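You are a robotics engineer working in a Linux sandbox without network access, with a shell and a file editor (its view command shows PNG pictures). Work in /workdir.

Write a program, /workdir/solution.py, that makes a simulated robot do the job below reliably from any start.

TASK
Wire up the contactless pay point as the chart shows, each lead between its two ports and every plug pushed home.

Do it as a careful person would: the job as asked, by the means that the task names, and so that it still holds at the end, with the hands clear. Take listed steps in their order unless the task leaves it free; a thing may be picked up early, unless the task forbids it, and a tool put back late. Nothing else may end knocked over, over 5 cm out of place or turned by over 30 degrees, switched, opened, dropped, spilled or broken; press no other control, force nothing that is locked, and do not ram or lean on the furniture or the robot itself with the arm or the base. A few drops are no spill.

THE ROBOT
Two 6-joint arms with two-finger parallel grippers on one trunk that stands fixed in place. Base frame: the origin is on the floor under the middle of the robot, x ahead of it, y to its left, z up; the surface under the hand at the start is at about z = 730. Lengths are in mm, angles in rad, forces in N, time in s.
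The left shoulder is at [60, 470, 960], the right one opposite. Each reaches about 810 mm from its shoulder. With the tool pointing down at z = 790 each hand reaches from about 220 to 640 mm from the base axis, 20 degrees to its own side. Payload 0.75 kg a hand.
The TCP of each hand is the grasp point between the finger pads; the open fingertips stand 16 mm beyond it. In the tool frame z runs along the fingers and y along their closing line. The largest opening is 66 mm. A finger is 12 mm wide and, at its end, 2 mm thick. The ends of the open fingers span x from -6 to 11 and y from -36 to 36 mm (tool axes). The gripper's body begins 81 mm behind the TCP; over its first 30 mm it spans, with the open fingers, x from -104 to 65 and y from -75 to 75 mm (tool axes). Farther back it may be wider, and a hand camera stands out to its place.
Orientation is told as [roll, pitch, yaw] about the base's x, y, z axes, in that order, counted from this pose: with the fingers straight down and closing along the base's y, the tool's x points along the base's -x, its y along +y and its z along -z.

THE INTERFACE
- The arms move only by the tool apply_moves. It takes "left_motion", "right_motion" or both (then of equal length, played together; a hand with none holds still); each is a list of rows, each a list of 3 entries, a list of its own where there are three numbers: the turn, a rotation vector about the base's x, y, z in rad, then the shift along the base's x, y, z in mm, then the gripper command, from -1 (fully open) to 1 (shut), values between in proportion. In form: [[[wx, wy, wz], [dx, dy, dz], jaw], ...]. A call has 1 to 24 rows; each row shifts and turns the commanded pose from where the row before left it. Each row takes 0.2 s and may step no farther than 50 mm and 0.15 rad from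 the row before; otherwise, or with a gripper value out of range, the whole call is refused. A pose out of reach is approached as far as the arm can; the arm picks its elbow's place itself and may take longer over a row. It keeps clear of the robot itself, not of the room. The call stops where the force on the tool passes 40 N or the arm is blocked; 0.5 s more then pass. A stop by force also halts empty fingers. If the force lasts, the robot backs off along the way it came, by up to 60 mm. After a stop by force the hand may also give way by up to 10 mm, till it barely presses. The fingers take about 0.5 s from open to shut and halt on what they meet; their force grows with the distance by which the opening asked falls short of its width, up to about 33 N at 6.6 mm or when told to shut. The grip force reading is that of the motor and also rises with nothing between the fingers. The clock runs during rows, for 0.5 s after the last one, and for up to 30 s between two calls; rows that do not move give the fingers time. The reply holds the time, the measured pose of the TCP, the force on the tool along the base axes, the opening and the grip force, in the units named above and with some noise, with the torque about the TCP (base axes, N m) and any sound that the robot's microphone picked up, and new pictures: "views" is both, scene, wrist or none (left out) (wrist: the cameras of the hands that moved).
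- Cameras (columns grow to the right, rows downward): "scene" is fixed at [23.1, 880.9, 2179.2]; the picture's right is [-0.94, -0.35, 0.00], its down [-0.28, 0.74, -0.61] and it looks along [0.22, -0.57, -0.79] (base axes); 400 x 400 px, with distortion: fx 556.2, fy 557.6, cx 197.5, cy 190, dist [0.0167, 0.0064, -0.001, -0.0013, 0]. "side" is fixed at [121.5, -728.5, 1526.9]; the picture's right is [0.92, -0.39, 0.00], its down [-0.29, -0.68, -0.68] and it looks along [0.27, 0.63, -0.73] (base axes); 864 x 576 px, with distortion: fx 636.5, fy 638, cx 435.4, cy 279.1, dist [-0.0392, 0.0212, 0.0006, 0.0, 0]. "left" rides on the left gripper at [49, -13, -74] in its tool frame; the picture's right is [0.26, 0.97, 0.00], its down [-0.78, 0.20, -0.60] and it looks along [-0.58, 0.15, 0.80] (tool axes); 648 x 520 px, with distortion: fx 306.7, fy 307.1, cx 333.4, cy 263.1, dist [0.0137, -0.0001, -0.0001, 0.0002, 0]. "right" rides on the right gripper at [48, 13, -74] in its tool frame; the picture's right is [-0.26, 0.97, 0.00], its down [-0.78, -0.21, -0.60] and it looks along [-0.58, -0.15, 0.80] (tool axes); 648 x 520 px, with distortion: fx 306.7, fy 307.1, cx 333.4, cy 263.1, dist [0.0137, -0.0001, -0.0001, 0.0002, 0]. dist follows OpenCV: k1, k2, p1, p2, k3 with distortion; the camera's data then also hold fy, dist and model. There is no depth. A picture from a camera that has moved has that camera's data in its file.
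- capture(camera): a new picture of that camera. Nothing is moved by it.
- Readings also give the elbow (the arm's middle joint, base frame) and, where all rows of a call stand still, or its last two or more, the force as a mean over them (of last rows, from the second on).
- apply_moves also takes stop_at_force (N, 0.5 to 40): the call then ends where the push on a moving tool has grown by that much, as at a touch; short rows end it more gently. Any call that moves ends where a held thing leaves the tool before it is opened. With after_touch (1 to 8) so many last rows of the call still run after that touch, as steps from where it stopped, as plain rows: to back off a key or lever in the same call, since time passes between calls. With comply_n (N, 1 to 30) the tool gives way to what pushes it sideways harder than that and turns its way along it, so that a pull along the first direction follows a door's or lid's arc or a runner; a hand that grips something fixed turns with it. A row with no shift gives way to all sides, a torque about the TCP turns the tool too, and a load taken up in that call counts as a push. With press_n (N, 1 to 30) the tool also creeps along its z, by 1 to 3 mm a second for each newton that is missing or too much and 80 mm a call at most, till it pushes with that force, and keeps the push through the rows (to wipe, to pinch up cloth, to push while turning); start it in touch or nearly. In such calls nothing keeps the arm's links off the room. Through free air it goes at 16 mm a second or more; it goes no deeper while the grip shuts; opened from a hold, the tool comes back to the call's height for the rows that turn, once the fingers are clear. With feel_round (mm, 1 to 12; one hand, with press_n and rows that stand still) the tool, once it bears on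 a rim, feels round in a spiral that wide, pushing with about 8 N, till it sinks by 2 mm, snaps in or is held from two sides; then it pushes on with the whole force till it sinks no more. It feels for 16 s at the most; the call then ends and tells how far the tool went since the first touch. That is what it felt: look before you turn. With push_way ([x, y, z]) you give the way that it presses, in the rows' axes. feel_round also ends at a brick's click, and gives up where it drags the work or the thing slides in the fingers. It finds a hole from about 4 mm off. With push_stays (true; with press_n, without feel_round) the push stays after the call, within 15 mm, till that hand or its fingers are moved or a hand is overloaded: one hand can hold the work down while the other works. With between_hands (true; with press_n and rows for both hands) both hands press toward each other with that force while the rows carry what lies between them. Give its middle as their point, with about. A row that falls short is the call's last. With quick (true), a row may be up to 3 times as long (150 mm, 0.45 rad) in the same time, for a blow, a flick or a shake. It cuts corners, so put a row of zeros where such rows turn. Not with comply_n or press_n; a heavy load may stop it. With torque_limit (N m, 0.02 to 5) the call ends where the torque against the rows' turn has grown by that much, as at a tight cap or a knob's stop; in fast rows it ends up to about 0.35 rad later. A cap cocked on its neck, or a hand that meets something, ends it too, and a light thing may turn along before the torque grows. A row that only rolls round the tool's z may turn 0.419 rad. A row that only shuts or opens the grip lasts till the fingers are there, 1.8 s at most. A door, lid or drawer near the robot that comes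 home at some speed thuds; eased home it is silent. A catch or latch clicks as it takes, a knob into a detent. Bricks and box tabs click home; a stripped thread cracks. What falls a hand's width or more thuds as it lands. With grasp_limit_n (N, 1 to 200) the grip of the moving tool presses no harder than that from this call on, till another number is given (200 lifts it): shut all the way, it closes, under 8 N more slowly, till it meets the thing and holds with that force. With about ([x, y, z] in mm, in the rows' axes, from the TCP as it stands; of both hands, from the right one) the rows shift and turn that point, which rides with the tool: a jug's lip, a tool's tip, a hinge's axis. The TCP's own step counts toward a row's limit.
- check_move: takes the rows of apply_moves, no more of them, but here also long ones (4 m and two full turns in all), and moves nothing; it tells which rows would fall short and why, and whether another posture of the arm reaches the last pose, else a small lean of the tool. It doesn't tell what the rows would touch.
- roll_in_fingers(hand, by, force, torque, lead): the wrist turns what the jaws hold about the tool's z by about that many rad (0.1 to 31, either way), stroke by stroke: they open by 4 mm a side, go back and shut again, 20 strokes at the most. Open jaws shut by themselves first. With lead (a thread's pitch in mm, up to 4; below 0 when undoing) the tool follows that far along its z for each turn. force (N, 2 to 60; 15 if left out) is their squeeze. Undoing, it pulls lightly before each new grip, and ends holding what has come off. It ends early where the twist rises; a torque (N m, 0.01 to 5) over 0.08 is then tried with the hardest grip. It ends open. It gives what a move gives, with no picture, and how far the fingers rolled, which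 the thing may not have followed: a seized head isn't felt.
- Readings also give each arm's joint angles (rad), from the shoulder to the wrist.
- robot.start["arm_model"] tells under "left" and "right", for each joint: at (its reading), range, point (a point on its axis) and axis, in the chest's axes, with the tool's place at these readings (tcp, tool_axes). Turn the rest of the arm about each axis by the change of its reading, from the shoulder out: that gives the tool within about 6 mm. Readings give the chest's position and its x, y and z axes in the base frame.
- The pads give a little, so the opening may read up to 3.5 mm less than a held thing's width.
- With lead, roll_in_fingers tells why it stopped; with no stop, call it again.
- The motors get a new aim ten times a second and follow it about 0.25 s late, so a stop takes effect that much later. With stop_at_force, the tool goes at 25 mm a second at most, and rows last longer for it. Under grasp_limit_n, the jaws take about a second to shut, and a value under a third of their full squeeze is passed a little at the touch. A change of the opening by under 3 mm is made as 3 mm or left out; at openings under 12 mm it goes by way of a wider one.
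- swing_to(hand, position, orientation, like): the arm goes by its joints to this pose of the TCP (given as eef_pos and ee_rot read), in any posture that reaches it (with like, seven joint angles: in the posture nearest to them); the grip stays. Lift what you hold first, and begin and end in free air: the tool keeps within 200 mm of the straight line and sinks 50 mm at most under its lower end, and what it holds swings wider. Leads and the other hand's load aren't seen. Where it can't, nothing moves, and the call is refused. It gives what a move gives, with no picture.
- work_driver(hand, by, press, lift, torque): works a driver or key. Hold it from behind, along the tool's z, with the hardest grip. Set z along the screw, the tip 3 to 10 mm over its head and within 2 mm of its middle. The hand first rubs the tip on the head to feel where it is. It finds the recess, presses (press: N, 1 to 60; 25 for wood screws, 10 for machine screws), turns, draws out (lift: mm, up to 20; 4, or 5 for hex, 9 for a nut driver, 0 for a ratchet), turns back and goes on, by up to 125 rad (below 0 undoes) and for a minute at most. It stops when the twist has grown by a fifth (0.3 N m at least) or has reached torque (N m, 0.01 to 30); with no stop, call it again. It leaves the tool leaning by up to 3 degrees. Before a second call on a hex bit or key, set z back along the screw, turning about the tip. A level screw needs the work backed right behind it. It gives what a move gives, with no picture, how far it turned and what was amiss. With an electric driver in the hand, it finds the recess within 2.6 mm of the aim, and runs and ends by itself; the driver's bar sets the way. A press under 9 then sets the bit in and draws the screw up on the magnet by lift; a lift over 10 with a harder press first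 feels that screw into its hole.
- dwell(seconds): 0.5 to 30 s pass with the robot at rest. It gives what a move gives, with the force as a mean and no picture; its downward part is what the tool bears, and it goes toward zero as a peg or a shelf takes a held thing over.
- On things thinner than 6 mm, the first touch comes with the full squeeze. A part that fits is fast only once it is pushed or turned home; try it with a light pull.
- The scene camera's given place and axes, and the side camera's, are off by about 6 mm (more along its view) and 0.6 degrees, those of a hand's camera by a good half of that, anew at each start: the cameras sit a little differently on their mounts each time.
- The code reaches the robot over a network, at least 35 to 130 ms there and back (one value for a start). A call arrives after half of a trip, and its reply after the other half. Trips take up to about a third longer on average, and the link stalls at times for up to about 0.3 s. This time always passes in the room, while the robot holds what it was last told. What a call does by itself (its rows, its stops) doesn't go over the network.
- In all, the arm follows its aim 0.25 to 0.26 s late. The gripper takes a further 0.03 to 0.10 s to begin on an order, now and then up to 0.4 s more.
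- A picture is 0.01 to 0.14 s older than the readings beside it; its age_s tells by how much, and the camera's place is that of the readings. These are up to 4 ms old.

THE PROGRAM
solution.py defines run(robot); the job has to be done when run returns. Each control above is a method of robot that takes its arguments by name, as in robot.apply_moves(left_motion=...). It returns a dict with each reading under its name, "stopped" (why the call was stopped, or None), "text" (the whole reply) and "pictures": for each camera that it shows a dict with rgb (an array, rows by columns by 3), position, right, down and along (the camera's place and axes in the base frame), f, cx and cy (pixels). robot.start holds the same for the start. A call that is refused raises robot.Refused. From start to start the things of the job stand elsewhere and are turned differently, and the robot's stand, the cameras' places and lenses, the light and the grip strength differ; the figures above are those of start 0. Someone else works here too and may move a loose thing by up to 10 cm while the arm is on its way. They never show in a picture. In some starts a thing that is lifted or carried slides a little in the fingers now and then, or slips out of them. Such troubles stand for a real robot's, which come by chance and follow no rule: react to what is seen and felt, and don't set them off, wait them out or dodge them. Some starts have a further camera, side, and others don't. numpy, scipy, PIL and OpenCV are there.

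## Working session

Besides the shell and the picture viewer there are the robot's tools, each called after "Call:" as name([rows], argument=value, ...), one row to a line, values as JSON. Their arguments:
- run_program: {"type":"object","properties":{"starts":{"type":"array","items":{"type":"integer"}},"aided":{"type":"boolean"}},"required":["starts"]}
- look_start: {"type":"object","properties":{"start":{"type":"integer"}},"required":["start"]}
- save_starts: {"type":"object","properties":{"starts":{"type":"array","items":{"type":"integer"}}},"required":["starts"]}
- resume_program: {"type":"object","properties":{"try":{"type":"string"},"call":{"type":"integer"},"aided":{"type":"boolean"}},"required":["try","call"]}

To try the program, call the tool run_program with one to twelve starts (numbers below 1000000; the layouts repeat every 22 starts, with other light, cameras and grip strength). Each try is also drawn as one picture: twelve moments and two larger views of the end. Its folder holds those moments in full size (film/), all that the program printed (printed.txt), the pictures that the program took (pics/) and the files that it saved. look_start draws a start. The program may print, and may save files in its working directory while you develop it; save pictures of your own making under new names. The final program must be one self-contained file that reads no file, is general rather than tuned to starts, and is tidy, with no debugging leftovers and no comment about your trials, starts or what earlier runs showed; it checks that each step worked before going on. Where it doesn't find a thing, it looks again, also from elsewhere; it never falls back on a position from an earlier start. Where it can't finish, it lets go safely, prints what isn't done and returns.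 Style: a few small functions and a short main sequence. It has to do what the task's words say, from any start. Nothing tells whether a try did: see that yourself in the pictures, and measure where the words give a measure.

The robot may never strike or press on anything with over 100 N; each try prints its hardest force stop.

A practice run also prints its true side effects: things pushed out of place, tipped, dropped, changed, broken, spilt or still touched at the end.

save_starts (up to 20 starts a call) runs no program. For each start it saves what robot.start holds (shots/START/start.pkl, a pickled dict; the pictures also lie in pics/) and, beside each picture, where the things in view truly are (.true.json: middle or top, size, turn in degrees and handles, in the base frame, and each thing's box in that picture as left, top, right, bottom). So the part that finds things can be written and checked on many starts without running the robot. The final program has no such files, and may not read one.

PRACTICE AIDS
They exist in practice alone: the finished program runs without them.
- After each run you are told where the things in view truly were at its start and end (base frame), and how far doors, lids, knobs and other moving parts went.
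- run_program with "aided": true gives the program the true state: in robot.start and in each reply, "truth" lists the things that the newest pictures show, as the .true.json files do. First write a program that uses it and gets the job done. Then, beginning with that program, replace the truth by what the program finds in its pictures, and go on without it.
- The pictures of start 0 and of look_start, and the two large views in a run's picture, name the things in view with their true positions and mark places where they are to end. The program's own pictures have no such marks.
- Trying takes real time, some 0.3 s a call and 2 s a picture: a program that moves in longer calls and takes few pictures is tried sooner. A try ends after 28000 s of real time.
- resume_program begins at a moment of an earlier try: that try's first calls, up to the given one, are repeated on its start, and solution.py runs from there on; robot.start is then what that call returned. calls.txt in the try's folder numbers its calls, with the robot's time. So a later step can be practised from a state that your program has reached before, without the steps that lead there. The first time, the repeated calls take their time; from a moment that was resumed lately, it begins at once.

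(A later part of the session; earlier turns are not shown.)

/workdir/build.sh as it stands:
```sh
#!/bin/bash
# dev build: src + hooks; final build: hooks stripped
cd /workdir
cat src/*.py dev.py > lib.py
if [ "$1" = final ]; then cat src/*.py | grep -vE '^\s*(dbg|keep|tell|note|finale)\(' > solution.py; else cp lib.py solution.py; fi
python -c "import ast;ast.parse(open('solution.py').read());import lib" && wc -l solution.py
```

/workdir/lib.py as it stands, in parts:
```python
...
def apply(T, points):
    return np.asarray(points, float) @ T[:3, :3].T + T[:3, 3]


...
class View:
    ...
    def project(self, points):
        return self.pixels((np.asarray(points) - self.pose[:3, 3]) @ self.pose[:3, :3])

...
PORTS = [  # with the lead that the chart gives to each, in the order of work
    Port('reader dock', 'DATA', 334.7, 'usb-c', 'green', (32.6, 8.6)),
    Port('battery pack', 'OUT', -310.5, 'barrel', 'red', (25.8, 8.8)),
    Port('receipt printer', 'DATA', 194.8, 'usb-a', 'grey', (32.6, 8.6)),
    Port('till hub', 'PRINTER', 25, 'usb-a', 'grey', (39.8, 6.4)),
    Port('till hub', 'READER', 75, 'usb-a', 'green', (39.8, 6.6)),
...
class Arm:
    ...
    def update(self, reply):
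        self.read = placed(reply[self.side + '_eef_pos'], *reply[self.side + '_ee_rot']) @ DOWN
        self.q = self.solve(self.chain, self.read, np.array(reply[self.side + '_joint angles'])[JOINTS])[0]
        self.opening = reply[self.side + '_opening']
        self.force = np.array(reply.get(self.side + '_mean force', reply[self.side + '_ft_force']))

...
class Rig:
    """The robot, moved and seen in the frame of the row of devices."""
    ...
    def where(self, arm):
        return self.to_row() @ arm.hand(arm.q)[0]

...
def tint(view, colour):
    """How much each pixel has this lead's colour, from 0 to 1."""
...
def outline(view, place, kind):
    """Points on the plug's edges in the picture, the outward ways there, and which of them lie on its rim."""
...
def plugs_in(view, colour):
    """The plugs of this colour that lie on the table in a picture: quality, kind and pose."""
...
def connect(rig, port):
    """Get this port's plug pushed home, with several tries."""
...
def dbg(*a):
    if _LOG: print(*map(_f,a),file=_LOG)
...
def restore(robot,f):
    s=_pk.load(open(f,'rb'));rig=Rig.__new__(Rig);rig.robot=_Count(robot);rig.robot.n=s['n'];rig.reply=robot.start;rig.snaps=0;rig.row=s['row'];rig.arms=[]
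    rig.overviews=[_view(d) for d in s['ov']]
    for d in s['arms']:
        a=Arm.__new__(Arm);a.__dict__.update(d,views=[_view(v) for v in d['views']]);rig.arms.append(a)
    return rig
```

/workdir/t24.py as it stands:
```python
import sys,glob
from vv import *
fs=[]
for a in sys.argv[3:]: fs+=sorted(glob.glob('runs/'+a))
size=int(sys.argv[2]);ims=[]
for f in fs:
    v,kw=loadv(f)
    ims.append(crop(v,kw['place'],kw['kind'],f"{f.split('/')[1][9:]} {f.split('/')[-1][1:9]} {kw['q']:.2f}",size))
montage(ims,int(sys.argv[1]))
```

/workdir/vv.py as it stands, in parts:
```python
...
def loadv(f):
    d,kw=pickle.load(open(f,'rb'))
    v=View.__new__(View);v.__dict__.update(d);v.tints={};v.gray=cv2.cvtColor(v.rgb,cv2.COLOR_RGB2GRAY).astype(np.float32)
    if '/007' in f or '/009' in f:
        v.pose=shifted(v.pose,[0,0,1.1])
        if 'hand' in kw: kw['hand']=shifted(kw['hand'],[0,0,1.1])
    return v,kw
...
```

Call:
run_program(starts=[1,4,8,12,14,16], aided=true)

```text
start 1: the program crashed; ended at 99 s after 78 calls; force stops 0; side effects: none; picture: runs/014_start1/film.png
truly, at the start (base frame, mm): green lead middle [311.0, 129.0, 732.0]; green plug middle [424.0, 191.0, 734.0], turned -88.0 degrees; green plug middle [429.0, 75.0, 735.0], turned -88.0 degrees; grey lead middle [257.0, -81.0, 732.0]; grey plug middle [357.0, 4.0, 735.0], turned -76.0 degrees; grey plug middle [385.0, -109.0, 735.0], turned -76.0 degrees; yellow lead middle [350.0, -120.0, 734.0]; yellow plug middle [482.0, -116.0, 736.0], turned -115.0 degrees; yellow plug middle [434.0, -222.0, 736.0], turned -115.0 degrees; red lead middle [325.0, -402.0, 733.0]; red plug middle [389.0, -288.0, 736.0], turned -55.0 degrees; red plug middle [455.0, -384.0, 736.0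], turned -55.0 degrees
truly, at the end (base frame, mm): green lead middle [375.0, 214.0, 740.0]; green plug middle [523.0, 281.0, 766.0], turned -92.0 degrees; green plug middle [432.0, 78.0, 735.0], turned -118.0 degrees; grey lead middle [257.0, -81.0, 732.0]; grey plug middle [357.0, 4.0, 735.0], turned -76.0 degrees; grey plug middle [385.0, -109.0, 735.0], turned -76.0 degrees; yellow lead middle [350.0, -120.0, 734.0]; yellow plug middle [482.0, -116.0, 736.0], turned -115.0 degrees; yellow plug middle [434.0, -222.0, 736.0], turned -115.0 degrees; red lead middle [325.0, -402.0, 733.0]; red plug middle [389.0, -288.0, 736.0], turned -55.0 degrees; red plug middle [455.0, -384.0, 736.0], turned -55.0 degrees; column middle [405.0, -535.0, 743.0], turned -90.0 degrees; bell foot middle [490.0, -575.0, 738.0], turned -90.0 degrees; sea disc middle [400.0, -615.0, 736.0], turned -90.0 degrees; boat hull middle [310.0, -672.0, 743.0], turned -90.0 degrees
Traceback (most recent call last):
  File "solution.py", line 1085, in run
    reseat(rig, plug) if plug else connect(rig, port)
                                   ~~~~~~~^^^^^^^^^^^
  File "solution.py", line 1058, in connect
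    note(rig, None, port)
    ~~~~^^^^^^^^^^^^^^^^^
  File "solution.py", line 1139, in note
    i=PORTS.index(tag);dbg('##### port',i,'call',rig.robot.n,'clock',rig.reply['clock'])
                                                                     ~~~~~~~~~^^^^^^^^^
KeyError: 'clock'

start 4: the program crashed; ended at 130 s after 108 calls; force stops 0; side effects: none; picture: runs/014_start4/film.png
truly, at the start (base frame, mm): green lead middle [266.0, 55.0, 732.0]; green plug middle [352.0, 153.0, 734.0], turned -68.0 degrees; green plug middle [395.0, 45.0, 735.0], turned -68.0 degrees; grey lead middle [306.0, 8.0, 734.0]; grey plug middle [405.0, 93.0, 735.0], turned -76.0 degrees; grey plug middle [433.0, -19.0, 735.0], turned -75.0 degrees; yellow lead middle [299.0, -138.0, 733.0]; yellow plug middle [429.0, -120.0, 736.0], turned -108.0 degrees; yellow plug middle [394.0, -230.0, 736.0], turned -108.0 degrees; red lead middle [276.0, -265.0, 734.0]; red plug middle [370.0, -178.0, 736.0], turned -76.0 degrees; red plug middle [411.0, -301.0, 736.0], turned -83.0 degrees; column middle [405.0, -585.0, 743.0], turned -90.0 degrees
truly, at the end (base frame, mm): green lead middle [360.0, 164.0, 740.0]; green plug middle [523.0, 231.0, 766.0], turned -92.0 degrees; green plug middle [401.0, 44.0, 735.0], turned -107.0 degrees; grey lead middle [306.0, 12.0, 733.0]; grey plug middle [405.0, 94.0, 735.0], turned -80.0 degrees; grey plug middle [433.0, -19.0, 735.0], turned -75.0 degrees; yellow lead middle [299.0, -138.0, 733.0]; yellow plug middle [429.0, -120.0, 736.0], turned -108.0 degrees; yellow plug middle [394.0, -230.0, 736.0], turned -108.0 degrees; red lead middle [276.0, -265.0, 734.0]; red plug middle [370.0, -178.0, 736.0],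 turned -76.0 degrees; red plug middle [411.0, -301.0, 736.0], turned -83.0 degrees; column middle [405.0, -585.0, 743.0], turned -90.0 degrees; bell foot middle [490.0, -625.0, 738.0], turned -90.0 degrees; sea disc middle [400.0, -665.0, 736.0], turned -90.0 degrees
Traceback (most recent call last):
  File "solution.py", line 1085, in run
    reseat(rig, plug) if plug else connect(rig, port)
                                   ~~~~~~~^^^^^^^^^^^
  File "solution.py", line 1058, in connect
    note(rig, None, port)
    ~~~~^^^^^^^^^^^^^^^^^
  File "solution.py", line 1139, in note
    i=PORTS.index(tag);dbg('##### port',i,'call',rig.robot.n,'clock',rig.reply['clock'])
                                                                     ~~~~~~~~~^^^^^^^^^
KeyError: 'clock'

start 8: the program crashed; ended at 92 s after 75 calls; force stops 0; side effects: none; picture: runs/014_start8/film.png
truly, at the start (base frame, mm): green lead middle [270.0, 146.0, 732.0]; green plug middle [357.0, 242.0, 734.0], turned -69.0 degrees; green plug middle [400.0, 134.0, 735.0], turned -69.0 degrees; grey lead middle [255.0, 19.0, 736.0]; grey plug middle [314.0, 139.0, 735.0], turned -51.0 degrees; grey plug middle [379.0, 44.0, 735.0], turned -51.0 degrees; yellow lead middle [273.0, -54.0, 733.0]; yellow plug middle [404.0, -38.0, 736.0], turned -109.0 degrees; yellow plug middle [366.0, -149.0, 737.0], turned -108.0 degrees; red lead middle [323.0, -185.0, 733.0]; red plug middle [442.0, -132.0, 736.0], turned -93.0 degrees; red plug middle [438.0, -248.0, 736.0], turned -92.0 degrees; column middle [355.0, -485.0, 743.0], turned -90.0 degrees; bell foot middle [440.0, -525.0, 738.0], turned -90.0 degrees; wiring chart middle [752.0, -22.0, 903.0], turned -94.0 degrees
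truly, at the end (base frame, mm): green lead middle [334.0, 225.0, 740.0]; green plug middle [473.0, 330.0, 766.0], turned -91.0 degrees; green plug middle [401.0, 134.0, 735.0], turned -75.0 degrees; grey lead middle [254.0, 23.0, 735.0]; grey plug middle [314.0, 144.0, 735.0], turned -55.0 degrees; grey plug middle [379.0, 44.0, 735.0], turned -51.0 degrees; yellow lead middle [273.0, -54.0, 733.0]; yellow plug middle [404.0, -38.0, 736.0], turned -109.0 degrees; yellow plug middle [366.0, -149.0, 737.0], turned -108.0 degrees; red lead middle [323.0, -185.0, 733.0]; red plug middle [442.0, -132.0, 736.0], turned -93.0 degrees; red plug middle [438.0, -248.0, 736.0], turned -92.0 degrees; column middle [355.0, -485.0, 743.0], turned -90.0 degrees; bell foot middle [440.0, -525.0, 738.0], turned -90.0 degrees; sea disc middle [350.0, -565.0, 736.0], turned -90.0 degrees; boat hull middle [260.0, -622.0, 743.0], turned -90.0 degrees
Traceback (most recent call last):
  File "solution.py", line 1085, in run
    reseat(rig, plug) if plug else connect(rig, port)
                                   ~~~~~~~^^^^^^^^^^^
  File "solution.py", line 1058, in connect
    note(rig, None, port)
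    ~~~~^^^^^^^^^^^^^^^^^
  File "solution.py", line 1139, in note
    i=PORTS.index(tag);dbg('##### port',i,'call',rig.robot.n,'clock',rig.reply['clock'])
                                                                     ~~~~~~~~~^^^^^^^^^
KeyError: 'clock'

start 12: the program crashed; ended at 102 s after 77 calls; force stops 0; side effects: none; picture: runs/014_start12/film.png
truly, at the start (base frame, mm): green lead middle [363.0, 155.0, 732.0]; green plug middle [492.0, 139.0, 734.0], turned -124.0 degrees; green plug middle [429.0, 42.0, 735.0], turned -124.0 degrees; grey lead middle [348.0, -144.0, 734.0]; grey plug middle [444.0, -57.0, 735.0], turned -75.0 degrees; grey plug middle [476.0, -169.0, 735.0], turned -79.0 degrees; yellow lead middle [354.0, -158.0, 733.0]; yellow plug middle [474.0, -103.0, 736.0], turned -92.0 degrees; yellow plug middle [471.0, -219.0, 736.0], turned -92.0 degrees; red lead middle [349.0, -435.0, 733.0]; red plug middle [459.0, -366.0, 736.0], turned -84.0 degrees; red plug middle [471.0, -482.0, 736.0], turned -84.0 degrees; column middle [405.0, -585.0, 743.0], turned -90.0 degrees
truly, at the end (base frame, mm): green lead middle [373.0, 173.0, 741.0]; green plug middle [522.0, 230.0, 766.0], turned -89.0 degrees; green plug middle [429.0, 42.0, 735.0], turned -124.0 degrees; grey lead middle [348.0, -144.0, 734.0]; grey plug middle [444.0, -57.0, 735.0], turned -75.0 degrees; grey plug middle [476.0, -169.0, 735.0], turned -79.0 degrees; yellow lead middle [354.0, -158.0, 733.0]; yellow plug middle [474.0, -103.0, 736.0], turned -92.0 degrees; yellow plug middle [471.0, -219.0, 736.0], turned -92.0 degrees; red lead middle [349.0, -435.0, 733.0]; red plug middle [459.0, -366.0, 736.0], turned -84.0 degrees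; red plug middle [471.0, -482.0, 736.0], turned -84.0 degrees; column middle [405.0, -585.0, 743.0], turned -90.0 degrees; bell foot middle [490.0, -625.0, 738.0], turned -90.0 degrees; sea disc middle [400.0, -665.0, 736.0], turned -90.0 degrees; wiring chart middle [805.0, -68.0, 903.0], turned -93.0 degrees
Traceback (most recent call last):
  File "solution.py", line 1085, in run
    reseat(rig, plug) if plug else connect(rig, port)
                                   ~~~~~~~^^^^^^^^^^^
  File "solution.py", line 1058, in connect
    note(rig, None, port)
    ~~~~^^^^^^^^^^^^^^^^^
  File "solution.py", line 1139, in note
    i=PORTS.index(tag);dbg('##### port',i,'call',rig.robot.n,'clock',rig.reply['clock'])
                                                                     ~~~~~~~~~^^^^^^^^^
KeyError: 'clock'

start 14: the program crashed; ended at 98 s after 77 calls; force stops 0; side effects: none; picture: runs/014_start14/film.png
truly, at the start (base frame, mm): green lead middle [309.0, 116.0, 733.0]; green plug middle [378.0, 224.0, 734.0], turned -59.0 degrees; green plug middle [439.0, 126.0, 735.0], turned -60.0 degrees; grey lead middle [295.0, 53.0, 734.0]; grey plug middle [425.0, 55.0, 736.0], turned -114.0 degrees; grey plug middle [376.0, -50.0, 736.0], turned -117.0 degrees; yellow lead middle [340.0, -86.0, 733.0]; yellow plug middle [468.0, -55.0, 736.0], turned -104.0 degrees; yellow plug middle [443.0, -169.0, 736.0], turned -103.0 degrees; red lead middle [304.0, -335.0, 733.0]; red plug middle [433.0, -318.0, 736.0], turned -109.0 degrees; red plug middle [395.0, -428.0, 736.0], turned -109.0 degrees
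truly, at the end (base frame, mm): green lead middle [377.0, 163.0, 742.0]; green plug middle [523.0, 230.0, 766.0], turned -90.0 degrees; green plug middle [440.0, 126.0, 735.0], turned -54.0 degrees; grey lead middle [295.0, 54.0, 734.0]; grey plug middle [425.0, 55.0, 736.0], turned -115.0 degrees; grey plug middle [376.0, -50.0, 736.0], turned -117.0 degrees; yellow lead middle [340.0, -86.0, 733.0]; yellow plug middle [468.0, -55.0, 736.0], turned -104.0 degrees; yellow plug middle [443.0, -169.0, 736.0], turned -103.0 degrees; red lead middle [304.0, -335.0, 733.0]; red plug middle [433.0, -318.0, 736.0], turned -109.0 degrees; red plug middle [395.0, -428.0, 736.0], turned -109.0 degrees; column middle [405.0, -585.0, 743.0], turned -90.0 degrees; bell foot middle [490.0, -625.0, 738.0], turned -90.0 degrees; sea disc middle [400.0, -665.0, 736.0], turned -90.0 degrees; wiring chart middle [792.0, -70.0, 903.0], turned -93.0 degrees
Traceback (most recent call last):
  File "solution.py", line 1085, in run
    reseat(rig, plug) if plug else connect(rig, port)
                                   ~~~~~~~^^^^^^^^^^^
  File "solution.py", line 1058, in connect
    note(rig, None, port)
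    ~~~~^^^^^^^^^^^^^^^^^
  File "solution.py", line 1139, in note
    i=PORTS.index(tag);dbg('##### port',i,'call',rig.robot.n,'clock',rig.reply['clock'])
                                                                     ~~~~~~~~~^^^^^^^^^
KeyError: 'clock'

start 16: the program crashed; ended at 94 s after 76 calls; force stops 0; side effects: none; picture: runs/014_start16/film.png
truly, at the start (base frame, mm): green lead middle [264.0, 363.0, 732.0]; green plug middle [382.0, 417.0, 734.0], turned -92.0 degrees; green plug middle [379.0, 301.0, 735.0], turned -92.0 degrees; grey lead middle [330.0, -3.0, 732.0]; grey plug middle [417.0, 88.0, 735.0], turned -71.0 degrees; grey plug middle [463.0, -17.0, 735.0], turned -74.0 degrees; yellow lead middle [350.0, -21.0, 734.0]; yellow plug middle [472.0, 28.0, 736.0], turned -92.0 degrees; yellow plug middle [465.0, -86.0, 736.0], turned -95.0 degrees; red lead middle [317.0, -150.0, 734.0]; red plug middle [442.0, -147.0, 736.0], turned -116.0 degrees; red plug middle [403.0, -256.0, 736.0], turned -120.0 degrees; column middle [405.0, -435.0, 743.0], turned -90.0 degrees
truly, at the end (base frame, mm): green lead middle [353.0, 381.0, 741.0]; green plug middle [523.0, 380.0, 766.0], turned -90.0 degrees; green plug middle [380.0, 300.0, 735.0], turned -99.0 degrees; grey lead middle [330.0, -3.0, 732.0]; grey plug middle [417.0, 88.0, 735.0], turned -71.0 degrees; grey plug middle [463.0, -17.0, 735.0], turned -74.0 degrees; yellow lead middle [350.0, -21.0, 734.0]; yellow plug middle [472.0, 28.0, 736.0], turned -92.0 degrees; yellow plug middle [465.0, -86.0, 736.0], turned -95.0 degrees; red lead middle [317.0, -150.0, 734.0]; red plug middle [442.0, -147.0, 736.0], turned -116.0 degrees; red plug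 middle [403.0, -256.0, 736.0], turned -120.0 degrees; column middle [405.0, -435.0, 743.0], turned -90.0 degrees; sea disc middle [400.0, -515.0, 736.0], turned -90.0 degrees; bell foot middle [490.0, -475.0, 738.0], turned -90.0 degrees; boat hull middle [310.0, -572.0, 743.0], turned -90.0 degrees
Traceback (most recent call last):
  File "solution.py", line 1085, in run
    reseat(rig, plug) if plug else connect(rig, port)
                                   ~~~~~~~^^^^^^^^^^^
  File "solution.py", line 1058, in connect
    note(rig, None, port)
    ~~~~^^^^^^^^^^^^^^^^^
  File "solution.py", line 1139, in note
    i=PORTS.index(tag);dbg('##### port',i,'call',rig.robot.n,'clock',rig.reply['clock'])
                                                                     ~~~~~~~~~^^^^^^^^^
KeyError: 'clock'
```

```bash
cd /workdir; sed -i "s/,'clock',rig.reply\['clock'\])/)/" dev.py; ./build.sh
```

```text
1154 solution.py
```

Call:
run_program(starts=[4,12], aided=true)

```text
start 4: the program ran to its end; ended at 1199 s after 867 calls; force stops 1, the hardest at 51 N; side effects: none; picture: runs/015_start4/film.png
truly, at the start (base frame, mm): green lead middle [266.0, 55.0, 732.0]; green plug middle [352.0, 153.0, 734.0], turned -68.0 degrees; green plug middle [395.0, 45.0, 735.0], turned -68.0 degrees; grey lead middle [306.0, 8.0, 734.0]; grey plug middle [405.0, 93.0, 735.0], turned -76.0 degrees; grey plug middle [433.0, -19.0, 735.0], turned -75.0 degrees; yellow lead middle [299.0, -138.0, 733.0]; yellow plug middle [429.0, -120.0, 736.0], turned -108.0 degrees; yellow plug middle [394.0, -230.0, 736.0], turned -108.0 degrees; red lead middle [276.0, -265.0, 734.0]; red plug middle [370.0, -178.0, 736.0], turned -76.0 degrees; red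 plug middle [411.0, -301.0, 736.0], turned -83.0 degrees; column middle [405.0, -585.0, 743.0], turned -90.0 degrees
truly, at the end (base frame, mm): green lead middle [425.0, 104.0, 746.0]; green plug middle [523.0, 230.0, 766.0], turned -89.0 degrees; green plug middle [524.0, -30.0, 766.0], turned -90.0 degrees; grey lead middle [408.0, 11.0, 748.0]; grey plug middle [524.0, 90.0, 766.0], turned -91.0 degrees; grey plug middle [521.0, -76.0, 766.0], turned -101.0 degrees; yellow lead middle [411.0, -213.0, 745.0]; yellow plug middle [526.0, -130.0, 766.0], turned -89.0 degrees; yellow plug middle [525.0, -290.0, 766.0], turned -89.0 degrees; red lead middle [419.0, -299.0, 748.0]; red plug middle [525.0, -180.0, 766.0], turned -89.0 degrees; red plug middle [525.0, -415.0, 766.0], turned -90.0 degrees; column middle [405.0, -585.0, 743.0], turned -90.0 degrees; bell foot middle [490.0, -625.0, 738.0], turned -90.0 degrees; sea disc middle [400.0, -665.0, 736.0], turned -90.0 degrees
not done: the grey lead is not home in till hub PRINTER

start 12: the program ran to its end; ended at 712 s after 551 calls; force stops 0; side effects: none; picture: runs/015_start12/film.png
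truly, at the start (base frame, mm): green lead middle [363.0, 155.0, 732.0]; green plug middle [492.0, 139.0, 734.0], turned -124.0 degrees; green plug middle [429.0, 42.0, 735.0], turned -124.0 degrees; grey lead middle [348.0, -144.0, 734.0]; grey plug middle [444.0, -57.0, 735.0], turned -75.0 degrees; grey plug middle [476.0, -169.0, 735.0], turned -79.0 degrees; yellow lead middle [354.0, -158.0, 733.0]; yellow plug middle [474.0, -103.0, 736.0], turned -92.0 degrees; yellow plug middle [471.0, -219.0, 736.0], turned -92.0 degrees; red lead middle [349.0, -435.0, 733.0]; red plug middle [459.0, -366.0, 736.0], turned -84.0 degrees; red plug middle [471.0, -482.0, 736.0], turned -84.0 degrees; column middle [405.0, -585.0, 743.0], turned -90.0 degrees
truly, at the end (base frame, mm): green lead middle [427.0, 110.0, 746.0]; green plug middle [523.0, 230.0, 766.0], turned -90.0 degrees; green plug middle [524.0, -31.0, 766.0], turned -87.0 degrees; grey lead middle [412.0, 7.0, 746.0]; grey plug middle [524.0, 90.0, 766.0], turned -89.0 degrees; grey plug middle [524.0, -80.0, 765.0], turned -91.0 degrees; yellow lead middle [411.0, -213.0, 747.0]; yellow plug middle [526.0, -130.0, 766.0], turned -89.0 degrees; yellow plug middle [526.0, -290.0, 766.0], turned -90.0 degrees; red lead middle [425.0, -301.0, 761.0]; red plug middle [525.0, -415.0, 766.0], turned -90.0 degrees; red plug middle [524.0, -180.0, 766.0], turned -89.0 degrees; column middle [405.0, -585.0, 743.0], turned -90.0 degrees; bell foot middle [490.0, -625.0, 738.0], turned -90.0 degrees; sea disc middle [400.0, -665.0, 736.0], turned -90.0 degrees
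```

```bash
cd /workdir; python summ.py 015
```

```text
## 015_start4 541.9 -101.6 729.5] END 1198.80 122.37 not done: the grey lead is not home in till hub PRINTER 
p0@40 -187,259,21,l,0.33:001 |q0.91 up-1.3 >home F24[6.9 0.8 -0.2] S0.98/-0.2
p1@78 -129,-197,6,r,0.26:008 |q0.93 up-1.4 >miss F16[3.0 0.0 0.1] >miss F12[0.2 0.3 -0.7] >home F24[8.7 0.2 1.6] S0.87/-1.0
p2@148 -134,199,15,l,0.47:019 |q0.97 up0.6 >home F20[7.1 -0.2 0.6] S0.97/-1.9
p3@186 -106,86,15,r,0.54:026 |q0.69 up0.0 !slid 0.42 0.82 >home F24[8.8 -0.0 1.2]STOP S0.71/-0.1
p4@227 -144,151,22,r,0.66:033 -133,146,-47,l,0.33,relay:034 |q1.00 up-1.1 put down [-218.0 72.0 5.0] !short 26.77 -218,72,0,r,0.66:038 -183,77,-42,r,0.6:039 |q0.71 up-0.6 !covered 0.05 >home F24[10.3 -1.0 -0.2]STOP S0.84/1.0
p5@299 -147,-124,-18,r,0.33:046 |q0.95 up-0.4 >home F24[12.5 -0.2 -1.1] S0.93/-1.9
p6@338 -112,-14,-18,r,0.4:053 -109,-16,11,r,0.4:054 |q0.93 up-0.7 >miss F12[0.9 1.5 -0.3] >home F20[13.1 -0.4 -0.4] S0.85/-0.3
p7@392 -170,-73,14,r,0.33:063 -166,-88,76,r,0.33:064 |q0.86 up-2.4 >home F24[10.1 -0.1 -0.2] S0.98/-0.3
check S0.96/-0.4 S0.79/-0.5 S0.90/-4.1 S0.21/-3.3 S0.32/-3.5 S0.78/1.0 S0.86/-1.7 S0.86/-0.2 S0.97/0.1 reseat |q0.59 up-0.1 >home F24[8.6 -0.4 0.7]STOP
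p3@494 -106,86,14,r,0.54:085 !unseen
check S1.00/-0.4 S0.68/-0.5 S1.00/-0.8 S0.31/-4.1 S0.32/-2.9 S0.85/1.1 S0.86/-1.7 S0.91/-0.3 S1.00/-0.1
p3@679 -106,86,15,r,0.54:095 !unseen
check S1.00/-0.6 S0.70/-0.4 S1.00/-0.7 S0.25/-3.9 S0.30/-2.9 S0.91/1.4 S0.90/-1.4 S0.97/-0.1 S0.97/0.3
## 015_start12  534.3 -111.6 730.1] END 712.10 60.70 
p0@40 -46,243,-33,l,0.33:001 |q0.87 up0.5 >home F20[6.3 0.5 -0.2] S0.98/-0.7
p1@77 -80,-262,5,r,0.2:008 |q0.90 up-1.3 >home F24[10.1 -0.2 -0.5] S0.97/-0.8
p2@115 -94,47,13,r,0.33,relay:015 |q1.00 up0.9 put down [-178.0 136.0 5.0] !short 9.17 -178,136,0,l,0.47:019 -171,137,25,l,0.47:020 -102,309,61,l,0.47:021 !unseen -171,136,25,l,0.47:022 |q1.00 up0.6 >jamm F24[3.6 0.2 -0.1]STOP >home F20[8.1 -0.1 0.4] S1.00/-1.3
p3@201 -63,-64,11,r,0.47:031 -66,-54,-37,r,0.47:032 |q0.98 up1.0 >jamm F24[6.5 -0.1 -0.1]STOP !slid 0.53 0.78 >jamm F24[4.4 0.2 -3.9]STOP >miss F12[0.4 0.3 0.3] >miss F12[1.3 -2.0 -2.0] !slid 0.66 0.79 >miss F12[-0.2 2.7 -1.7] >home F20[8.9 -1.9 0.8] S0.76/-0.0
p4@318 -110,145,-34,l,0.33,relay:049 |q0.99 up-0.8 !short 11.86 put down [-146.0 104.0 5.0] -146,104,0,r,0.66:053 -141,105,-44,l,0.33,relay:054 |q0.95 up-0.8 !slid 0.48 0.90 put down [-210.0 40.0 5.0] !short 57.26 !short 24.79 -210,40,0,r,0.66:058 -195,22,-25,r,0.66:059 |q0.64 up2.9 !slid 0.70 0.90 >home F20[8.7 -2.0 -0.4] S0.79/0.2
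p5@411 -70,-115,-3,r,0.33:066 |q0.86 up-0.4 >home F20[13.6 -0.8 -1.0] S1.00/-0.3
p6@447 -67,2,-2,r,0.4:073 |q0.78 up-0.5 >home F20[13.6 -1.4 -0.6] S0.97/0.3
p7@489 -80,-261,5,r,0.2:080 -69,-378,8,r,0.2:081 |q0.99 up-1.1 !short 9.72 >home F20[10.1 -1.8 -1.6] S1.00/-0.9
check S0.98/-0.5 S0.96/-1.2 S0.98/-1.0 S0.96/-1.7 S0.91/-0.3 S0.98/-0.8 S0.85/-0.4 S1.00/-0.4
```

```bash
cd /workdir; for s in 4 12; do grep -B2 -A1 '^!slid' runs/015_start$s/dev.txt | grep -v '^    ' | cut -c1-150; done; grep -h -B1 'stopped' runs/015*/dev.txt | grep -v relax | cut -c1-140; sed -n '/port 4/,/port 5/p' runs/015_start4/dev.txt | grep -v '^    [-0-9]' | cut -c1-130 | tail -22
```

```text
  v028 gripped truth-est [6.8 -2.1 -4.8] tilt 90 est pitch 0.14 op 15.80
watch 0.42 0.82 [-0.0 -0.3 -0.7 0.3 -0.3 0.2] [-0.2 0.5 0.5 8.3 0.3 -3.6] 4
!slid 0.42 0.82
  v029 watched truth-est [-0.8 -2.3 -0.9] tilt 90 est pitch 0.66 op 15.80
  v038 stuck truth-est [4.7 5.9 -0.0] tilt 94 est pitch -0.64 op 15.90
watch 0.53 0.78 [-0.1 0.7 0.0 -0.1 0.2 -0.7] [-0.0 4.9 -0.0 2.7 0.1 -1.6] 3
!slid 0.53 0.78
  v039 watched truth-est [5.8 5.4 -0.2] tilt 86 est pitch 4.92 op 15.90
--
  v044 stuck truth-est [4.5 5.5 0.8] tilt 95 est pitch -0.08 op 15.90
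watch 0.66 0.79 [-0.1 -1.1 -0.8 0.2 -0.1 0.5] [0.3 -3.8 0.0 -0.9 -0.1 0.5] 2
!slid 0.66 0.79
  v045 watched truth-est [4.8 5.3 -0.0] tilt 95 est pitch -3.61 op 15.90
--
  v056 gripped truth-est [3.2 6.1 1.1] tilt 90 est pitch -0.02 op 15.90
watch 0.48 0.90 [0.5 -0.2 1.5 -0.6 0.7 -1.0] [-15.9 -16.7 0.7 0.1 0.3 -4.8] 5
!slid 0.48 0.90
  v057 watched truth-est [3.1 5.6 0.6] tilt 114 est pitch -22.40 op 15.90
--
  v061 gripped truth-est [7.0 1.6 -1.8] tilt 90 est pitch 0.25 op 15.90
watch 0.70 0.90 [0.3 1.9 0.2 0.3 0.2 -1.6] [-0.2 0.5 -0.0 2.1 -1.3 -2.8] 3
!slid 0.70 0.90
  v062 watched truth-est [4.6 3.6 0.4] tilt 90 est pitch 0.62 op 15.90
    F20 [3.0 -0.1 0.1] [-0.1 -0.1 -0.5] [-21.7 2.7 -1.4] 73  
    F24 [3.6 0.2 -0.1] [-0.0 -0.2 -0.5] [-26.4 4.3 -1.9] 0  stopped in row 3 (left hand): the arm was blocked; the commanded pose 
--
    F20 [5.0 -2.1 -0.8] [-0.7 -0.3 1.0] [-22.2 -2.4 1.6] 78  
    F24 [6.5 -0.1 -0.1] [-0.8 -0.7 1.6] [-24.7 -3.6 2.3] 0  stopped in row 3 (right hand): the arm was blocked; the commanded pose
--
    F20 [4.3 -1.5 -4.1] [-0.8 0.1 0.5] [-28.0 -8.7 3.4] 71  
    F24 [4.4 0.2 -3.9] [-0.8 0.1 0.6] [-30.4 -7.4 4.2] 0  stopped in row 3 (right hand): the arm was blocked; the commanded pose
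--
    F20 [7.3 0.2 0.4] [0.3 -0.2 0.2] [-23.3 -5.3 0.1] 72  
    F24 [8.8 -0.0 1.2] [0.4 -0.3 0.2] [-27.0 -5.7 -0.4] 0 ['heard: snap'] stopped in row 3 (right hand): the arm was blocked; the commanded 
--
    F20 [9.0 -0.0 -0.3] [0.7 -0.3 -0.3] [-23.9 -6.8 0.1] 87  
    F24 [10.3 -1.0 -0.2] [0.6 -0.3 -0.4] [-30.3 -10.4 -0.2] 0 ['heard: snap'] stopped in row 3 (right hand): the arm was blocked; the comman
--
    F20 [6.5 -0.1 0.4] [0.4 -0.7 -1.3] [-19.5 2.3 -1.9] 85  
    F24 [8.6 -0.4 0.7] [0.5 -0.8 -0.9] [-26.0 4.1 -2.5] 0 ['heard: snap'] stopped in row 3 (left hand): the arm was blocked; the commanded p
  v039 hover
down [-0.3 -0.0 -0.3 -0.2 -1.7 0.6] [-3.0 -4.3 11.2]
grip green usb-a 0.71 -0.71 -0.56 15.80 17
  v041 gripped truth-est [-3.5 -0.4 -0.1] tilt 90 est pitch -0.03 op 15.80
watch 0.76 0.75 [0.1 0.1 -1.0 -0.7 -0.1 -0.1] [0.5 0.5 -1.1 -0.9 0.2 -0.0] 3
  v042 watched truth-est [-2.8 -0.9 -0.1] tilt 90 est pitch 0.42 op 15.80
!covered 0.05
watch 0.92 0.92 [-0.1 0.0 -0.4 0.1 -0.2 -0.2] [-0.1 -0.1 -0.4 0.2 -0.2 -0.2] 2
  v043 watched truth-est [-3.7 -2.5 0.1] tilt 90 est pitch 0.26 op 15.80
watch 0.93 0.92 [-0.2 -0.1 -0.4 0.2 -0.2 -0.2] [-0.2 -0.9 -0.2 1.2 -0.4 -0.8] 4
  v044 watched truth-est [-3.8 -1.7 0.0] tilt 90 est pitch 0.07 op 15.80
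    F4 [2.6 0.2 -0.3] [0.2 0.0 -0.0] [-9.4 -7.7 2.3] 19  
    F8 [3.9 0.0 -0.2] [0.2 0.0 0.0] [-15.6 -9.9 2.2] 36  
    F12 [4.9 -0.1 -0.4] [0.3 -0.1 -0.1] [-16.6 -6.5 1.4] 53  
    F16 [6.3 -0.3 -0.3] [0.4 -0.2 -0.2] [-22.4 -9.7 1.6] 70  
    F20 [9.0 -0.0 -0.3] [0.7 -0.3 -0.3] [-23.9 -6.8 0.1] 87  
    F24 [10.3 -1.0 -0.2] [0.6 -0.3 -0.4] [-30.3 -10.4 -0.2] 0 ['heard: snap'] stopped in row 3 (right hand): the arm was blocked; 
    relax [10.3 -1.0 -0.2] [0.6 -0.3 -0.4] [-30.3 -10.4 -0.2] 0 ['heard: snap'] stopped in row 3 (right hand): the arm was blocked
OUTCOME green till hub (0, 0) home 10.32
  v045 seated
seated green till hub 0.84 [0.1 1.3 -0.2 1.0 -0.5 -0.2]
##### port 5 call 299
```

```bash
cd /workdir; python vv.py 015_start4 4 0.6 'v03[4789]*' 'v04[25]*' 'v07[34]*'
```

```text
(no output)
```

View /workdir/tmp/m1.png

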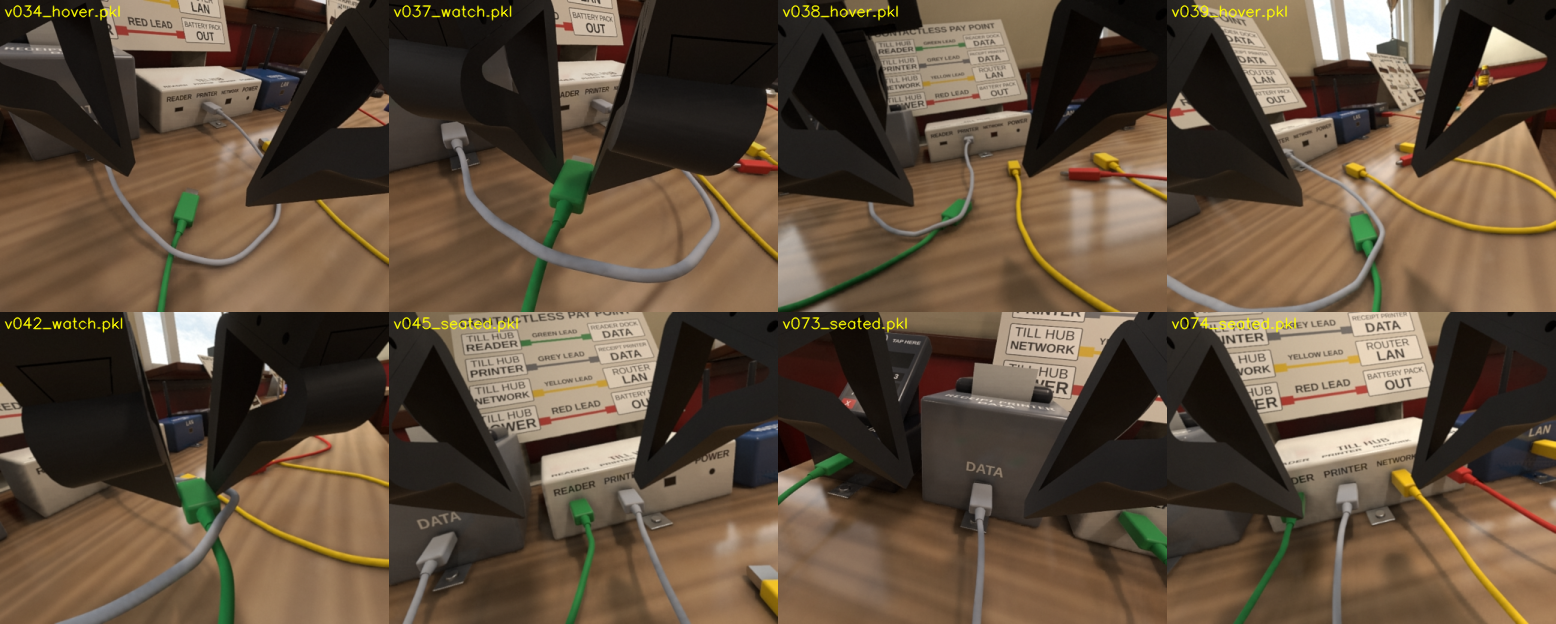

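```bash
cd /workdir; ls runs/015_start12/state*; cp lib.py solution.py; sed -i "s/^_LOG=.*/_LOG=open('dev.txt','w',buffering=1)/" solution.py; cat >> solution.py <<'E'

def run(robot):
    rig=restore(robot,'/workdir/runs/015_start12/state2_115.pkl')
    global push_in
    orig=Rig.press
    class Done(Exception): pass
    def press(self,arm,lag,goal,point,force):
        if force<24: return orig(self,arm,lag,goal,point,force)
        for n in (24,30,30):
            self.reply=r=robot.apply_moves(**{arm.side+'_motion':[[[0,0,0],[0,0,0],arm.jaw]]*8},press_n=n,push_way=[1,0,0])
            arm.update(r);dbg('PRESS',n,apply(self.where(arm),point),arm.force,r['stopped']);print([l for l in r['text'].split('\n') if not l.startswith(('left','right','chest'))])
        self.reply=r=robot.dwell(seconds=1);arm.update(r);dbg('dwell',apply(self.where(arm),point),arm.force)
        raise Done
    Rig.press=press
    try: connect(rig,PORTS[2])
    except Done: pass
E
python t24.py 6 250 '015_start4/v0[0-6]*near*' '015_start12/v0[356]*near*'
```

```text
runs/015_start12/state0_40.pkl
runs/015_start12/state1_77.pkl
runs/015_start12/state2_115.pkl
runs/015_start12/state3_201.pkl
runs/015_start12/state4_318.pkl
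runs/015_start12/state5_411.pkl
runs/015_start12/state6_447.pkl
runs/015_start12/state7_489.pkl
```

Call:
resume_program(try="015_start12", call=115)

```text
start 12: the program ran to its end; ended at 233 s after 62 calls; force stops 0; side effects: none; picture: runs/016_start12/film.png
truly, at the start (base frame, mm): green lead middle [363.0, 155.0, 732.0]; green plug middle [492.0, 139.0, 734.0], turned -124.0 degrees; green plug middle [429.0, 42.0, 735.0], turned -124.0 degrees; grey lead middle [348.0, -144.0, 734.0]; grey plug middle [444.0, -57.0, 735.0], turned -75.0 degrees; grey plug middle [476.0, -169.0, 735.0], turned -79.0 degrees; yellow lead middle [354.0, -158.0, 733.0]; yellow plug middle [474.0, -103.0, 736.0], turned -92.0 degrees; yellow plug middle [471.0, -219.0, 736.0], turned -92.0 degrees; red lead middle [349.0, -435.0, 733.0]; red plug middle [459.0, -366.0, 736.0], turned -84.0 degrees; red plug middle [471.0, -482.0, 736.0], turned -84.0 degrees; column middle [405.0, -585.0, 743.0], turned -90.0 degrees
truly, at the end (base frame, mm): green lead middle [373.0, 174.0, 740.0]; green plug middle [523.0, 230.0, 766.0], turned -90.0 degrees; green plug middle [429.0, 42.0, 735.0], turned -124.0 degrees; grey lead middle [398.0, -10.0, 740.0]; grey plug middle [524.0, 90.0, 766.0], turned -90.0 degrees; grey plug middle [475.0, -160.0, 735.0], turned -126.0 degrees; yellow lead middle [354.0, -158.0, 733.0]; yellow plug middle [474.0, -103.0, 736.0], turned -92.0 degrees; yellow plug middle [471.0, -219.0, 736.0], turned -92.0 degrees; red lead middle [384.0, -443.0, 740.0]; red plug middle [525.0, -415.0, 766.0], turned -90.0 degrees; red plug middle [471.0, -482.0, 736.0], turned -81.0 degrees; column middle [405.0, -585.0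, 743.0], turned -90.0 degrees; wiring chart middle [805.0, -68.0, 903.0], turned -93.0 degrees; bell foot middle [490.0, -625.0, 738.0], turned -90.0 degrees; sea disc middle [400.0, -665.0, 736.0], turned -90.0 degrees
```

View /workdir/tmp/m1.png

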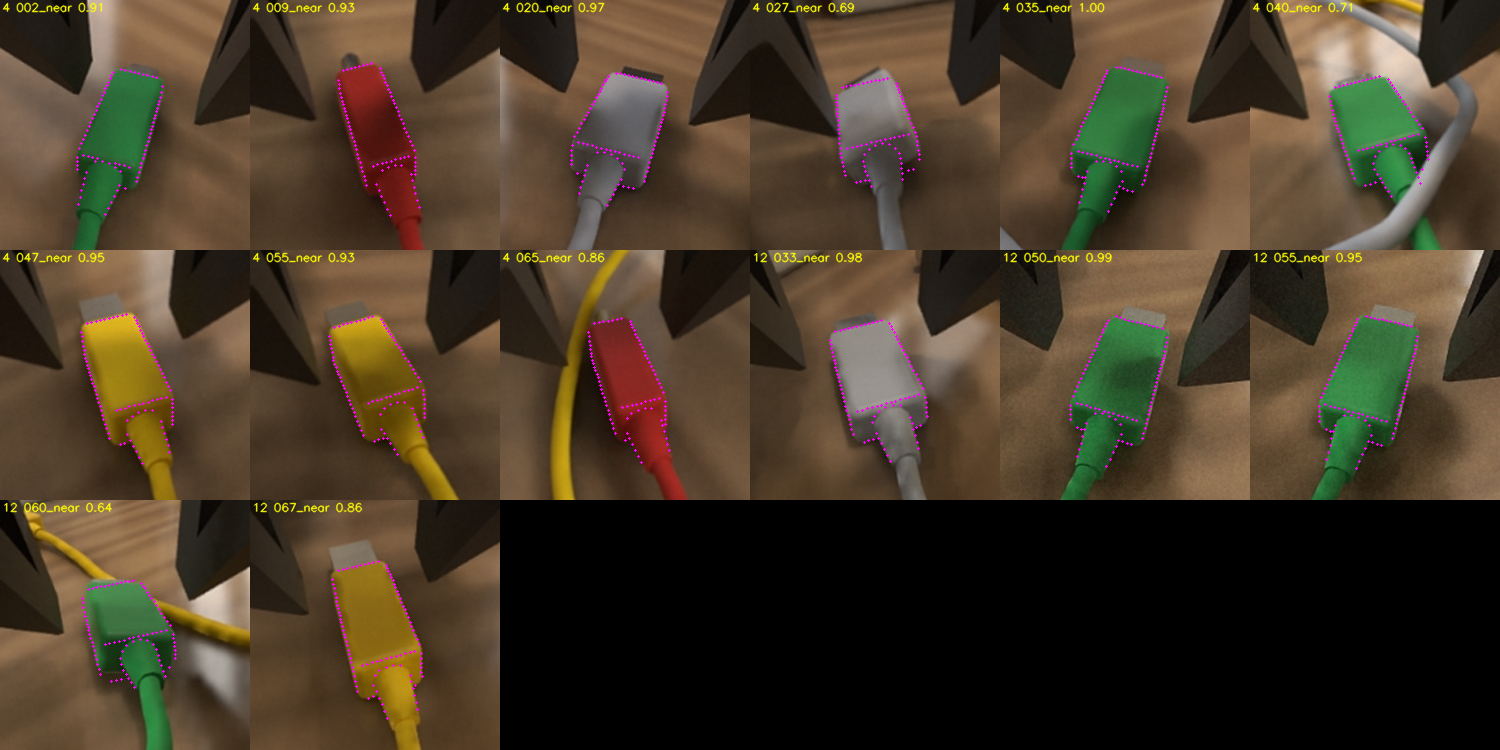

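```bash
cd /workdir; grep -vE '^    [-0-9]' runs/016_start12/dev.txt | tail -14 | cut -c1-160; cat runs/016_start12/printed.txt | cut -c1-600
```

```text
  v009 watched
watch 0.78 0.79 [-0.1 0.3 0.4 -0.0 0.1 -0.1] [0.1 0.7 0.6 -0.0 0.1 0.0] 2
  v010 watched
watch 0.78 0.78 [0.1 0.2 0.5 -0.1 0.1 -0.1] [0.1 0.3 0.5 -0.1 0.1 -0.0] 2
  v011 watched
    F4 [0.5 -0.8 0.8] [0.1 0.4 0.1] [-9.5 6.3 3.9] 17  
    F8 [1.7 -0.5 0.7] [0.1 0.3 0.1] [-14.5 7.0 2.5] 30  
    F12 [3.2 -0.5 0.7] [0.2 0.3 0.2] [-21.4 9.6 3.5] 44  
    F16 [5.2 -0.6 1.0] [-0.0 -0.0 0.4] [-19.9 4.1 2.1] 58  
    F20 [8.2 0.1 0.7] [-0.1 -0.3 -0.1] [-19.7 2.1 -1.6] 71 ['heard: snap'] 
    relax [8.2 0.3 0.4] [-0.2 0.1 -0.1] [-4.9 3.7 1.4] 7  
OUTCOME grey receipt printer (0, 0) home 8.18
  v012 seated
seated grey receipt printer 0.97 [-0.5 0.2 0.1 -0.3 0.3 0.2]
```

```bash
cd /workdir; sed -i 's/if force<24: return orig/if force<16: return orig/; s/for n in (24,30,30)/for n in (20,30,30)/' solution.py
```

```text
(no output)
```

Call:
resume_program(try="015_start12", call=115)

```text
start 12: the program ran to its end; ended at 290 s after 85 calls; force stops 0; side effects: none; picture: runs/017_start12/film.png
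truly, at the start (base frame, mm): green lead middle [363.0, 155.0, 732.0]; green plug middle [492.0, 139.0, 734.0], turned -124.0 degrees; green plug middle [429.0, 42.0, 735.0], turned -124.0 degrees; grey lead middle [348.0, -144.0, 734.0]; grey plug middle [444.0, -57.0, 735.0], turned -75.0 degrees; grey plug middle [476.0, -169.0, 735.0], turned -79.0 degrees; yellow lead middle [354.0, -158.0, 733.0]; yellow plug middle [474.0, -103.0, 736.0], turned -92.0 degrees; yellow plug middle [471.0, -219.0, 736.0], turned -92.0 degrees; red lead middle [349.0, -435.0, 733.0]; red plug middle [459.0, -366.0, 736.0], turned -84.0 degrees; red plug middle [471.0, -482.0, 736.0], turned -84.0 degrees; column middle [405.0, -585.0, 743.0], turned -90.0 degrees
truly, at the end (base frame, mm): green lead middle [373.0, 174.0, 740.0]; green plug middle [523.0, 230.0, 766.0], turned -90.0 degrees; green plug middle [429.0, 42.0, 735.0], turned -124.0 degrees; grey lead middle [318.0, -98.0, 733.0]; grey plug middle [368.0, 35.0, 735.0], turned -60.0 degrees; grey plug middle [476.0, -166.0, 735.0], turned -97.0 degrees; yellow lead middle [354.0, -158.0, 733.0]; yellow plug middle [474.0, -103.0, 736.0], turned -92.0 degrees; yellow plug middle [471.0, -219.0, 736.0], turned -92.0 degrees; red lead middle [384.0, -443.0, 740.0]; red plug middle [525.0, -415.0, 766.0], turned -90.0 degrees; red plug middle [471.0, -482.0, 736.0], turned -81.0 degrees; column middle [405.0, -585.0, 743.0], turned -90.0 degrees; bell foot middle [490.0, -625.0, 738.0], turned -90.0 degrees; sea disc middle [400.0, -665.0, 736.0], turned -90.0 degrees
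```

```bash
cd /workdir; grep -vE '^    [-0-9]' runs/017_start12/dev.txt | tail -8 | cut -c1-260; cat runs/017_start12/printed.txt | cut -c1-600; tail -5 runs/017_start12/calls.txt
```

```text
===== grey receipt printer (-97, 357, 65) ('left', 0.47) 
  v018 hover
!unseen
===== grey receipt printer (-171, 140, 30) ('left', 0.47) 
  v019 hover
===== grey receipt printer (-99, 354, 65) ('left', 0.47) 
  v020 hover
!unseen
196 284.2 s capture
197 287.4 s apply_moves
198 287.4 s capture
199 290.4 s apply_moves
200 290.5 s capture
```

```bash
cd /workdir; cat > t34.py <<'E'
from vv import *
ims=[]
for f in sorted(glob.glob('runs/'+sys.argv[1])):
    v,kw=loadv(f);im=v.rgb[:,:,::-1].copy()
    for q,k,T in plugs_in(v,kw['colour']):
        print(f[-14:],round(q,2),k,T[:3,3].round())
        for p in outline(v,T,k)[0]: cv2.circle(im,tuple(np.int32(v.project(apply(T,p)))),0,(255,0,255),-1)
    ims+=[im[::-1,::-1],np.uint8(255*tint(v,kw['colour']))[::-1,::-1]]
montage(ims,2 if len(ims)<=4 else 4,sc=1 if len(ims)<=2 else .6)
E
python t34.py '017_start12/v019*'
```

```text
v019_hover.pkl 1.0 usb-a [-172.  140.    5.]
v019_hover.pkl 0.48 usb-a [-99. 354.   5.]
v019_hover.pkl 0.41 usb-a [-112.  327.    5.]
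v019_hover.pkl 0.27 usb-a [-101.  238.    5.]
```

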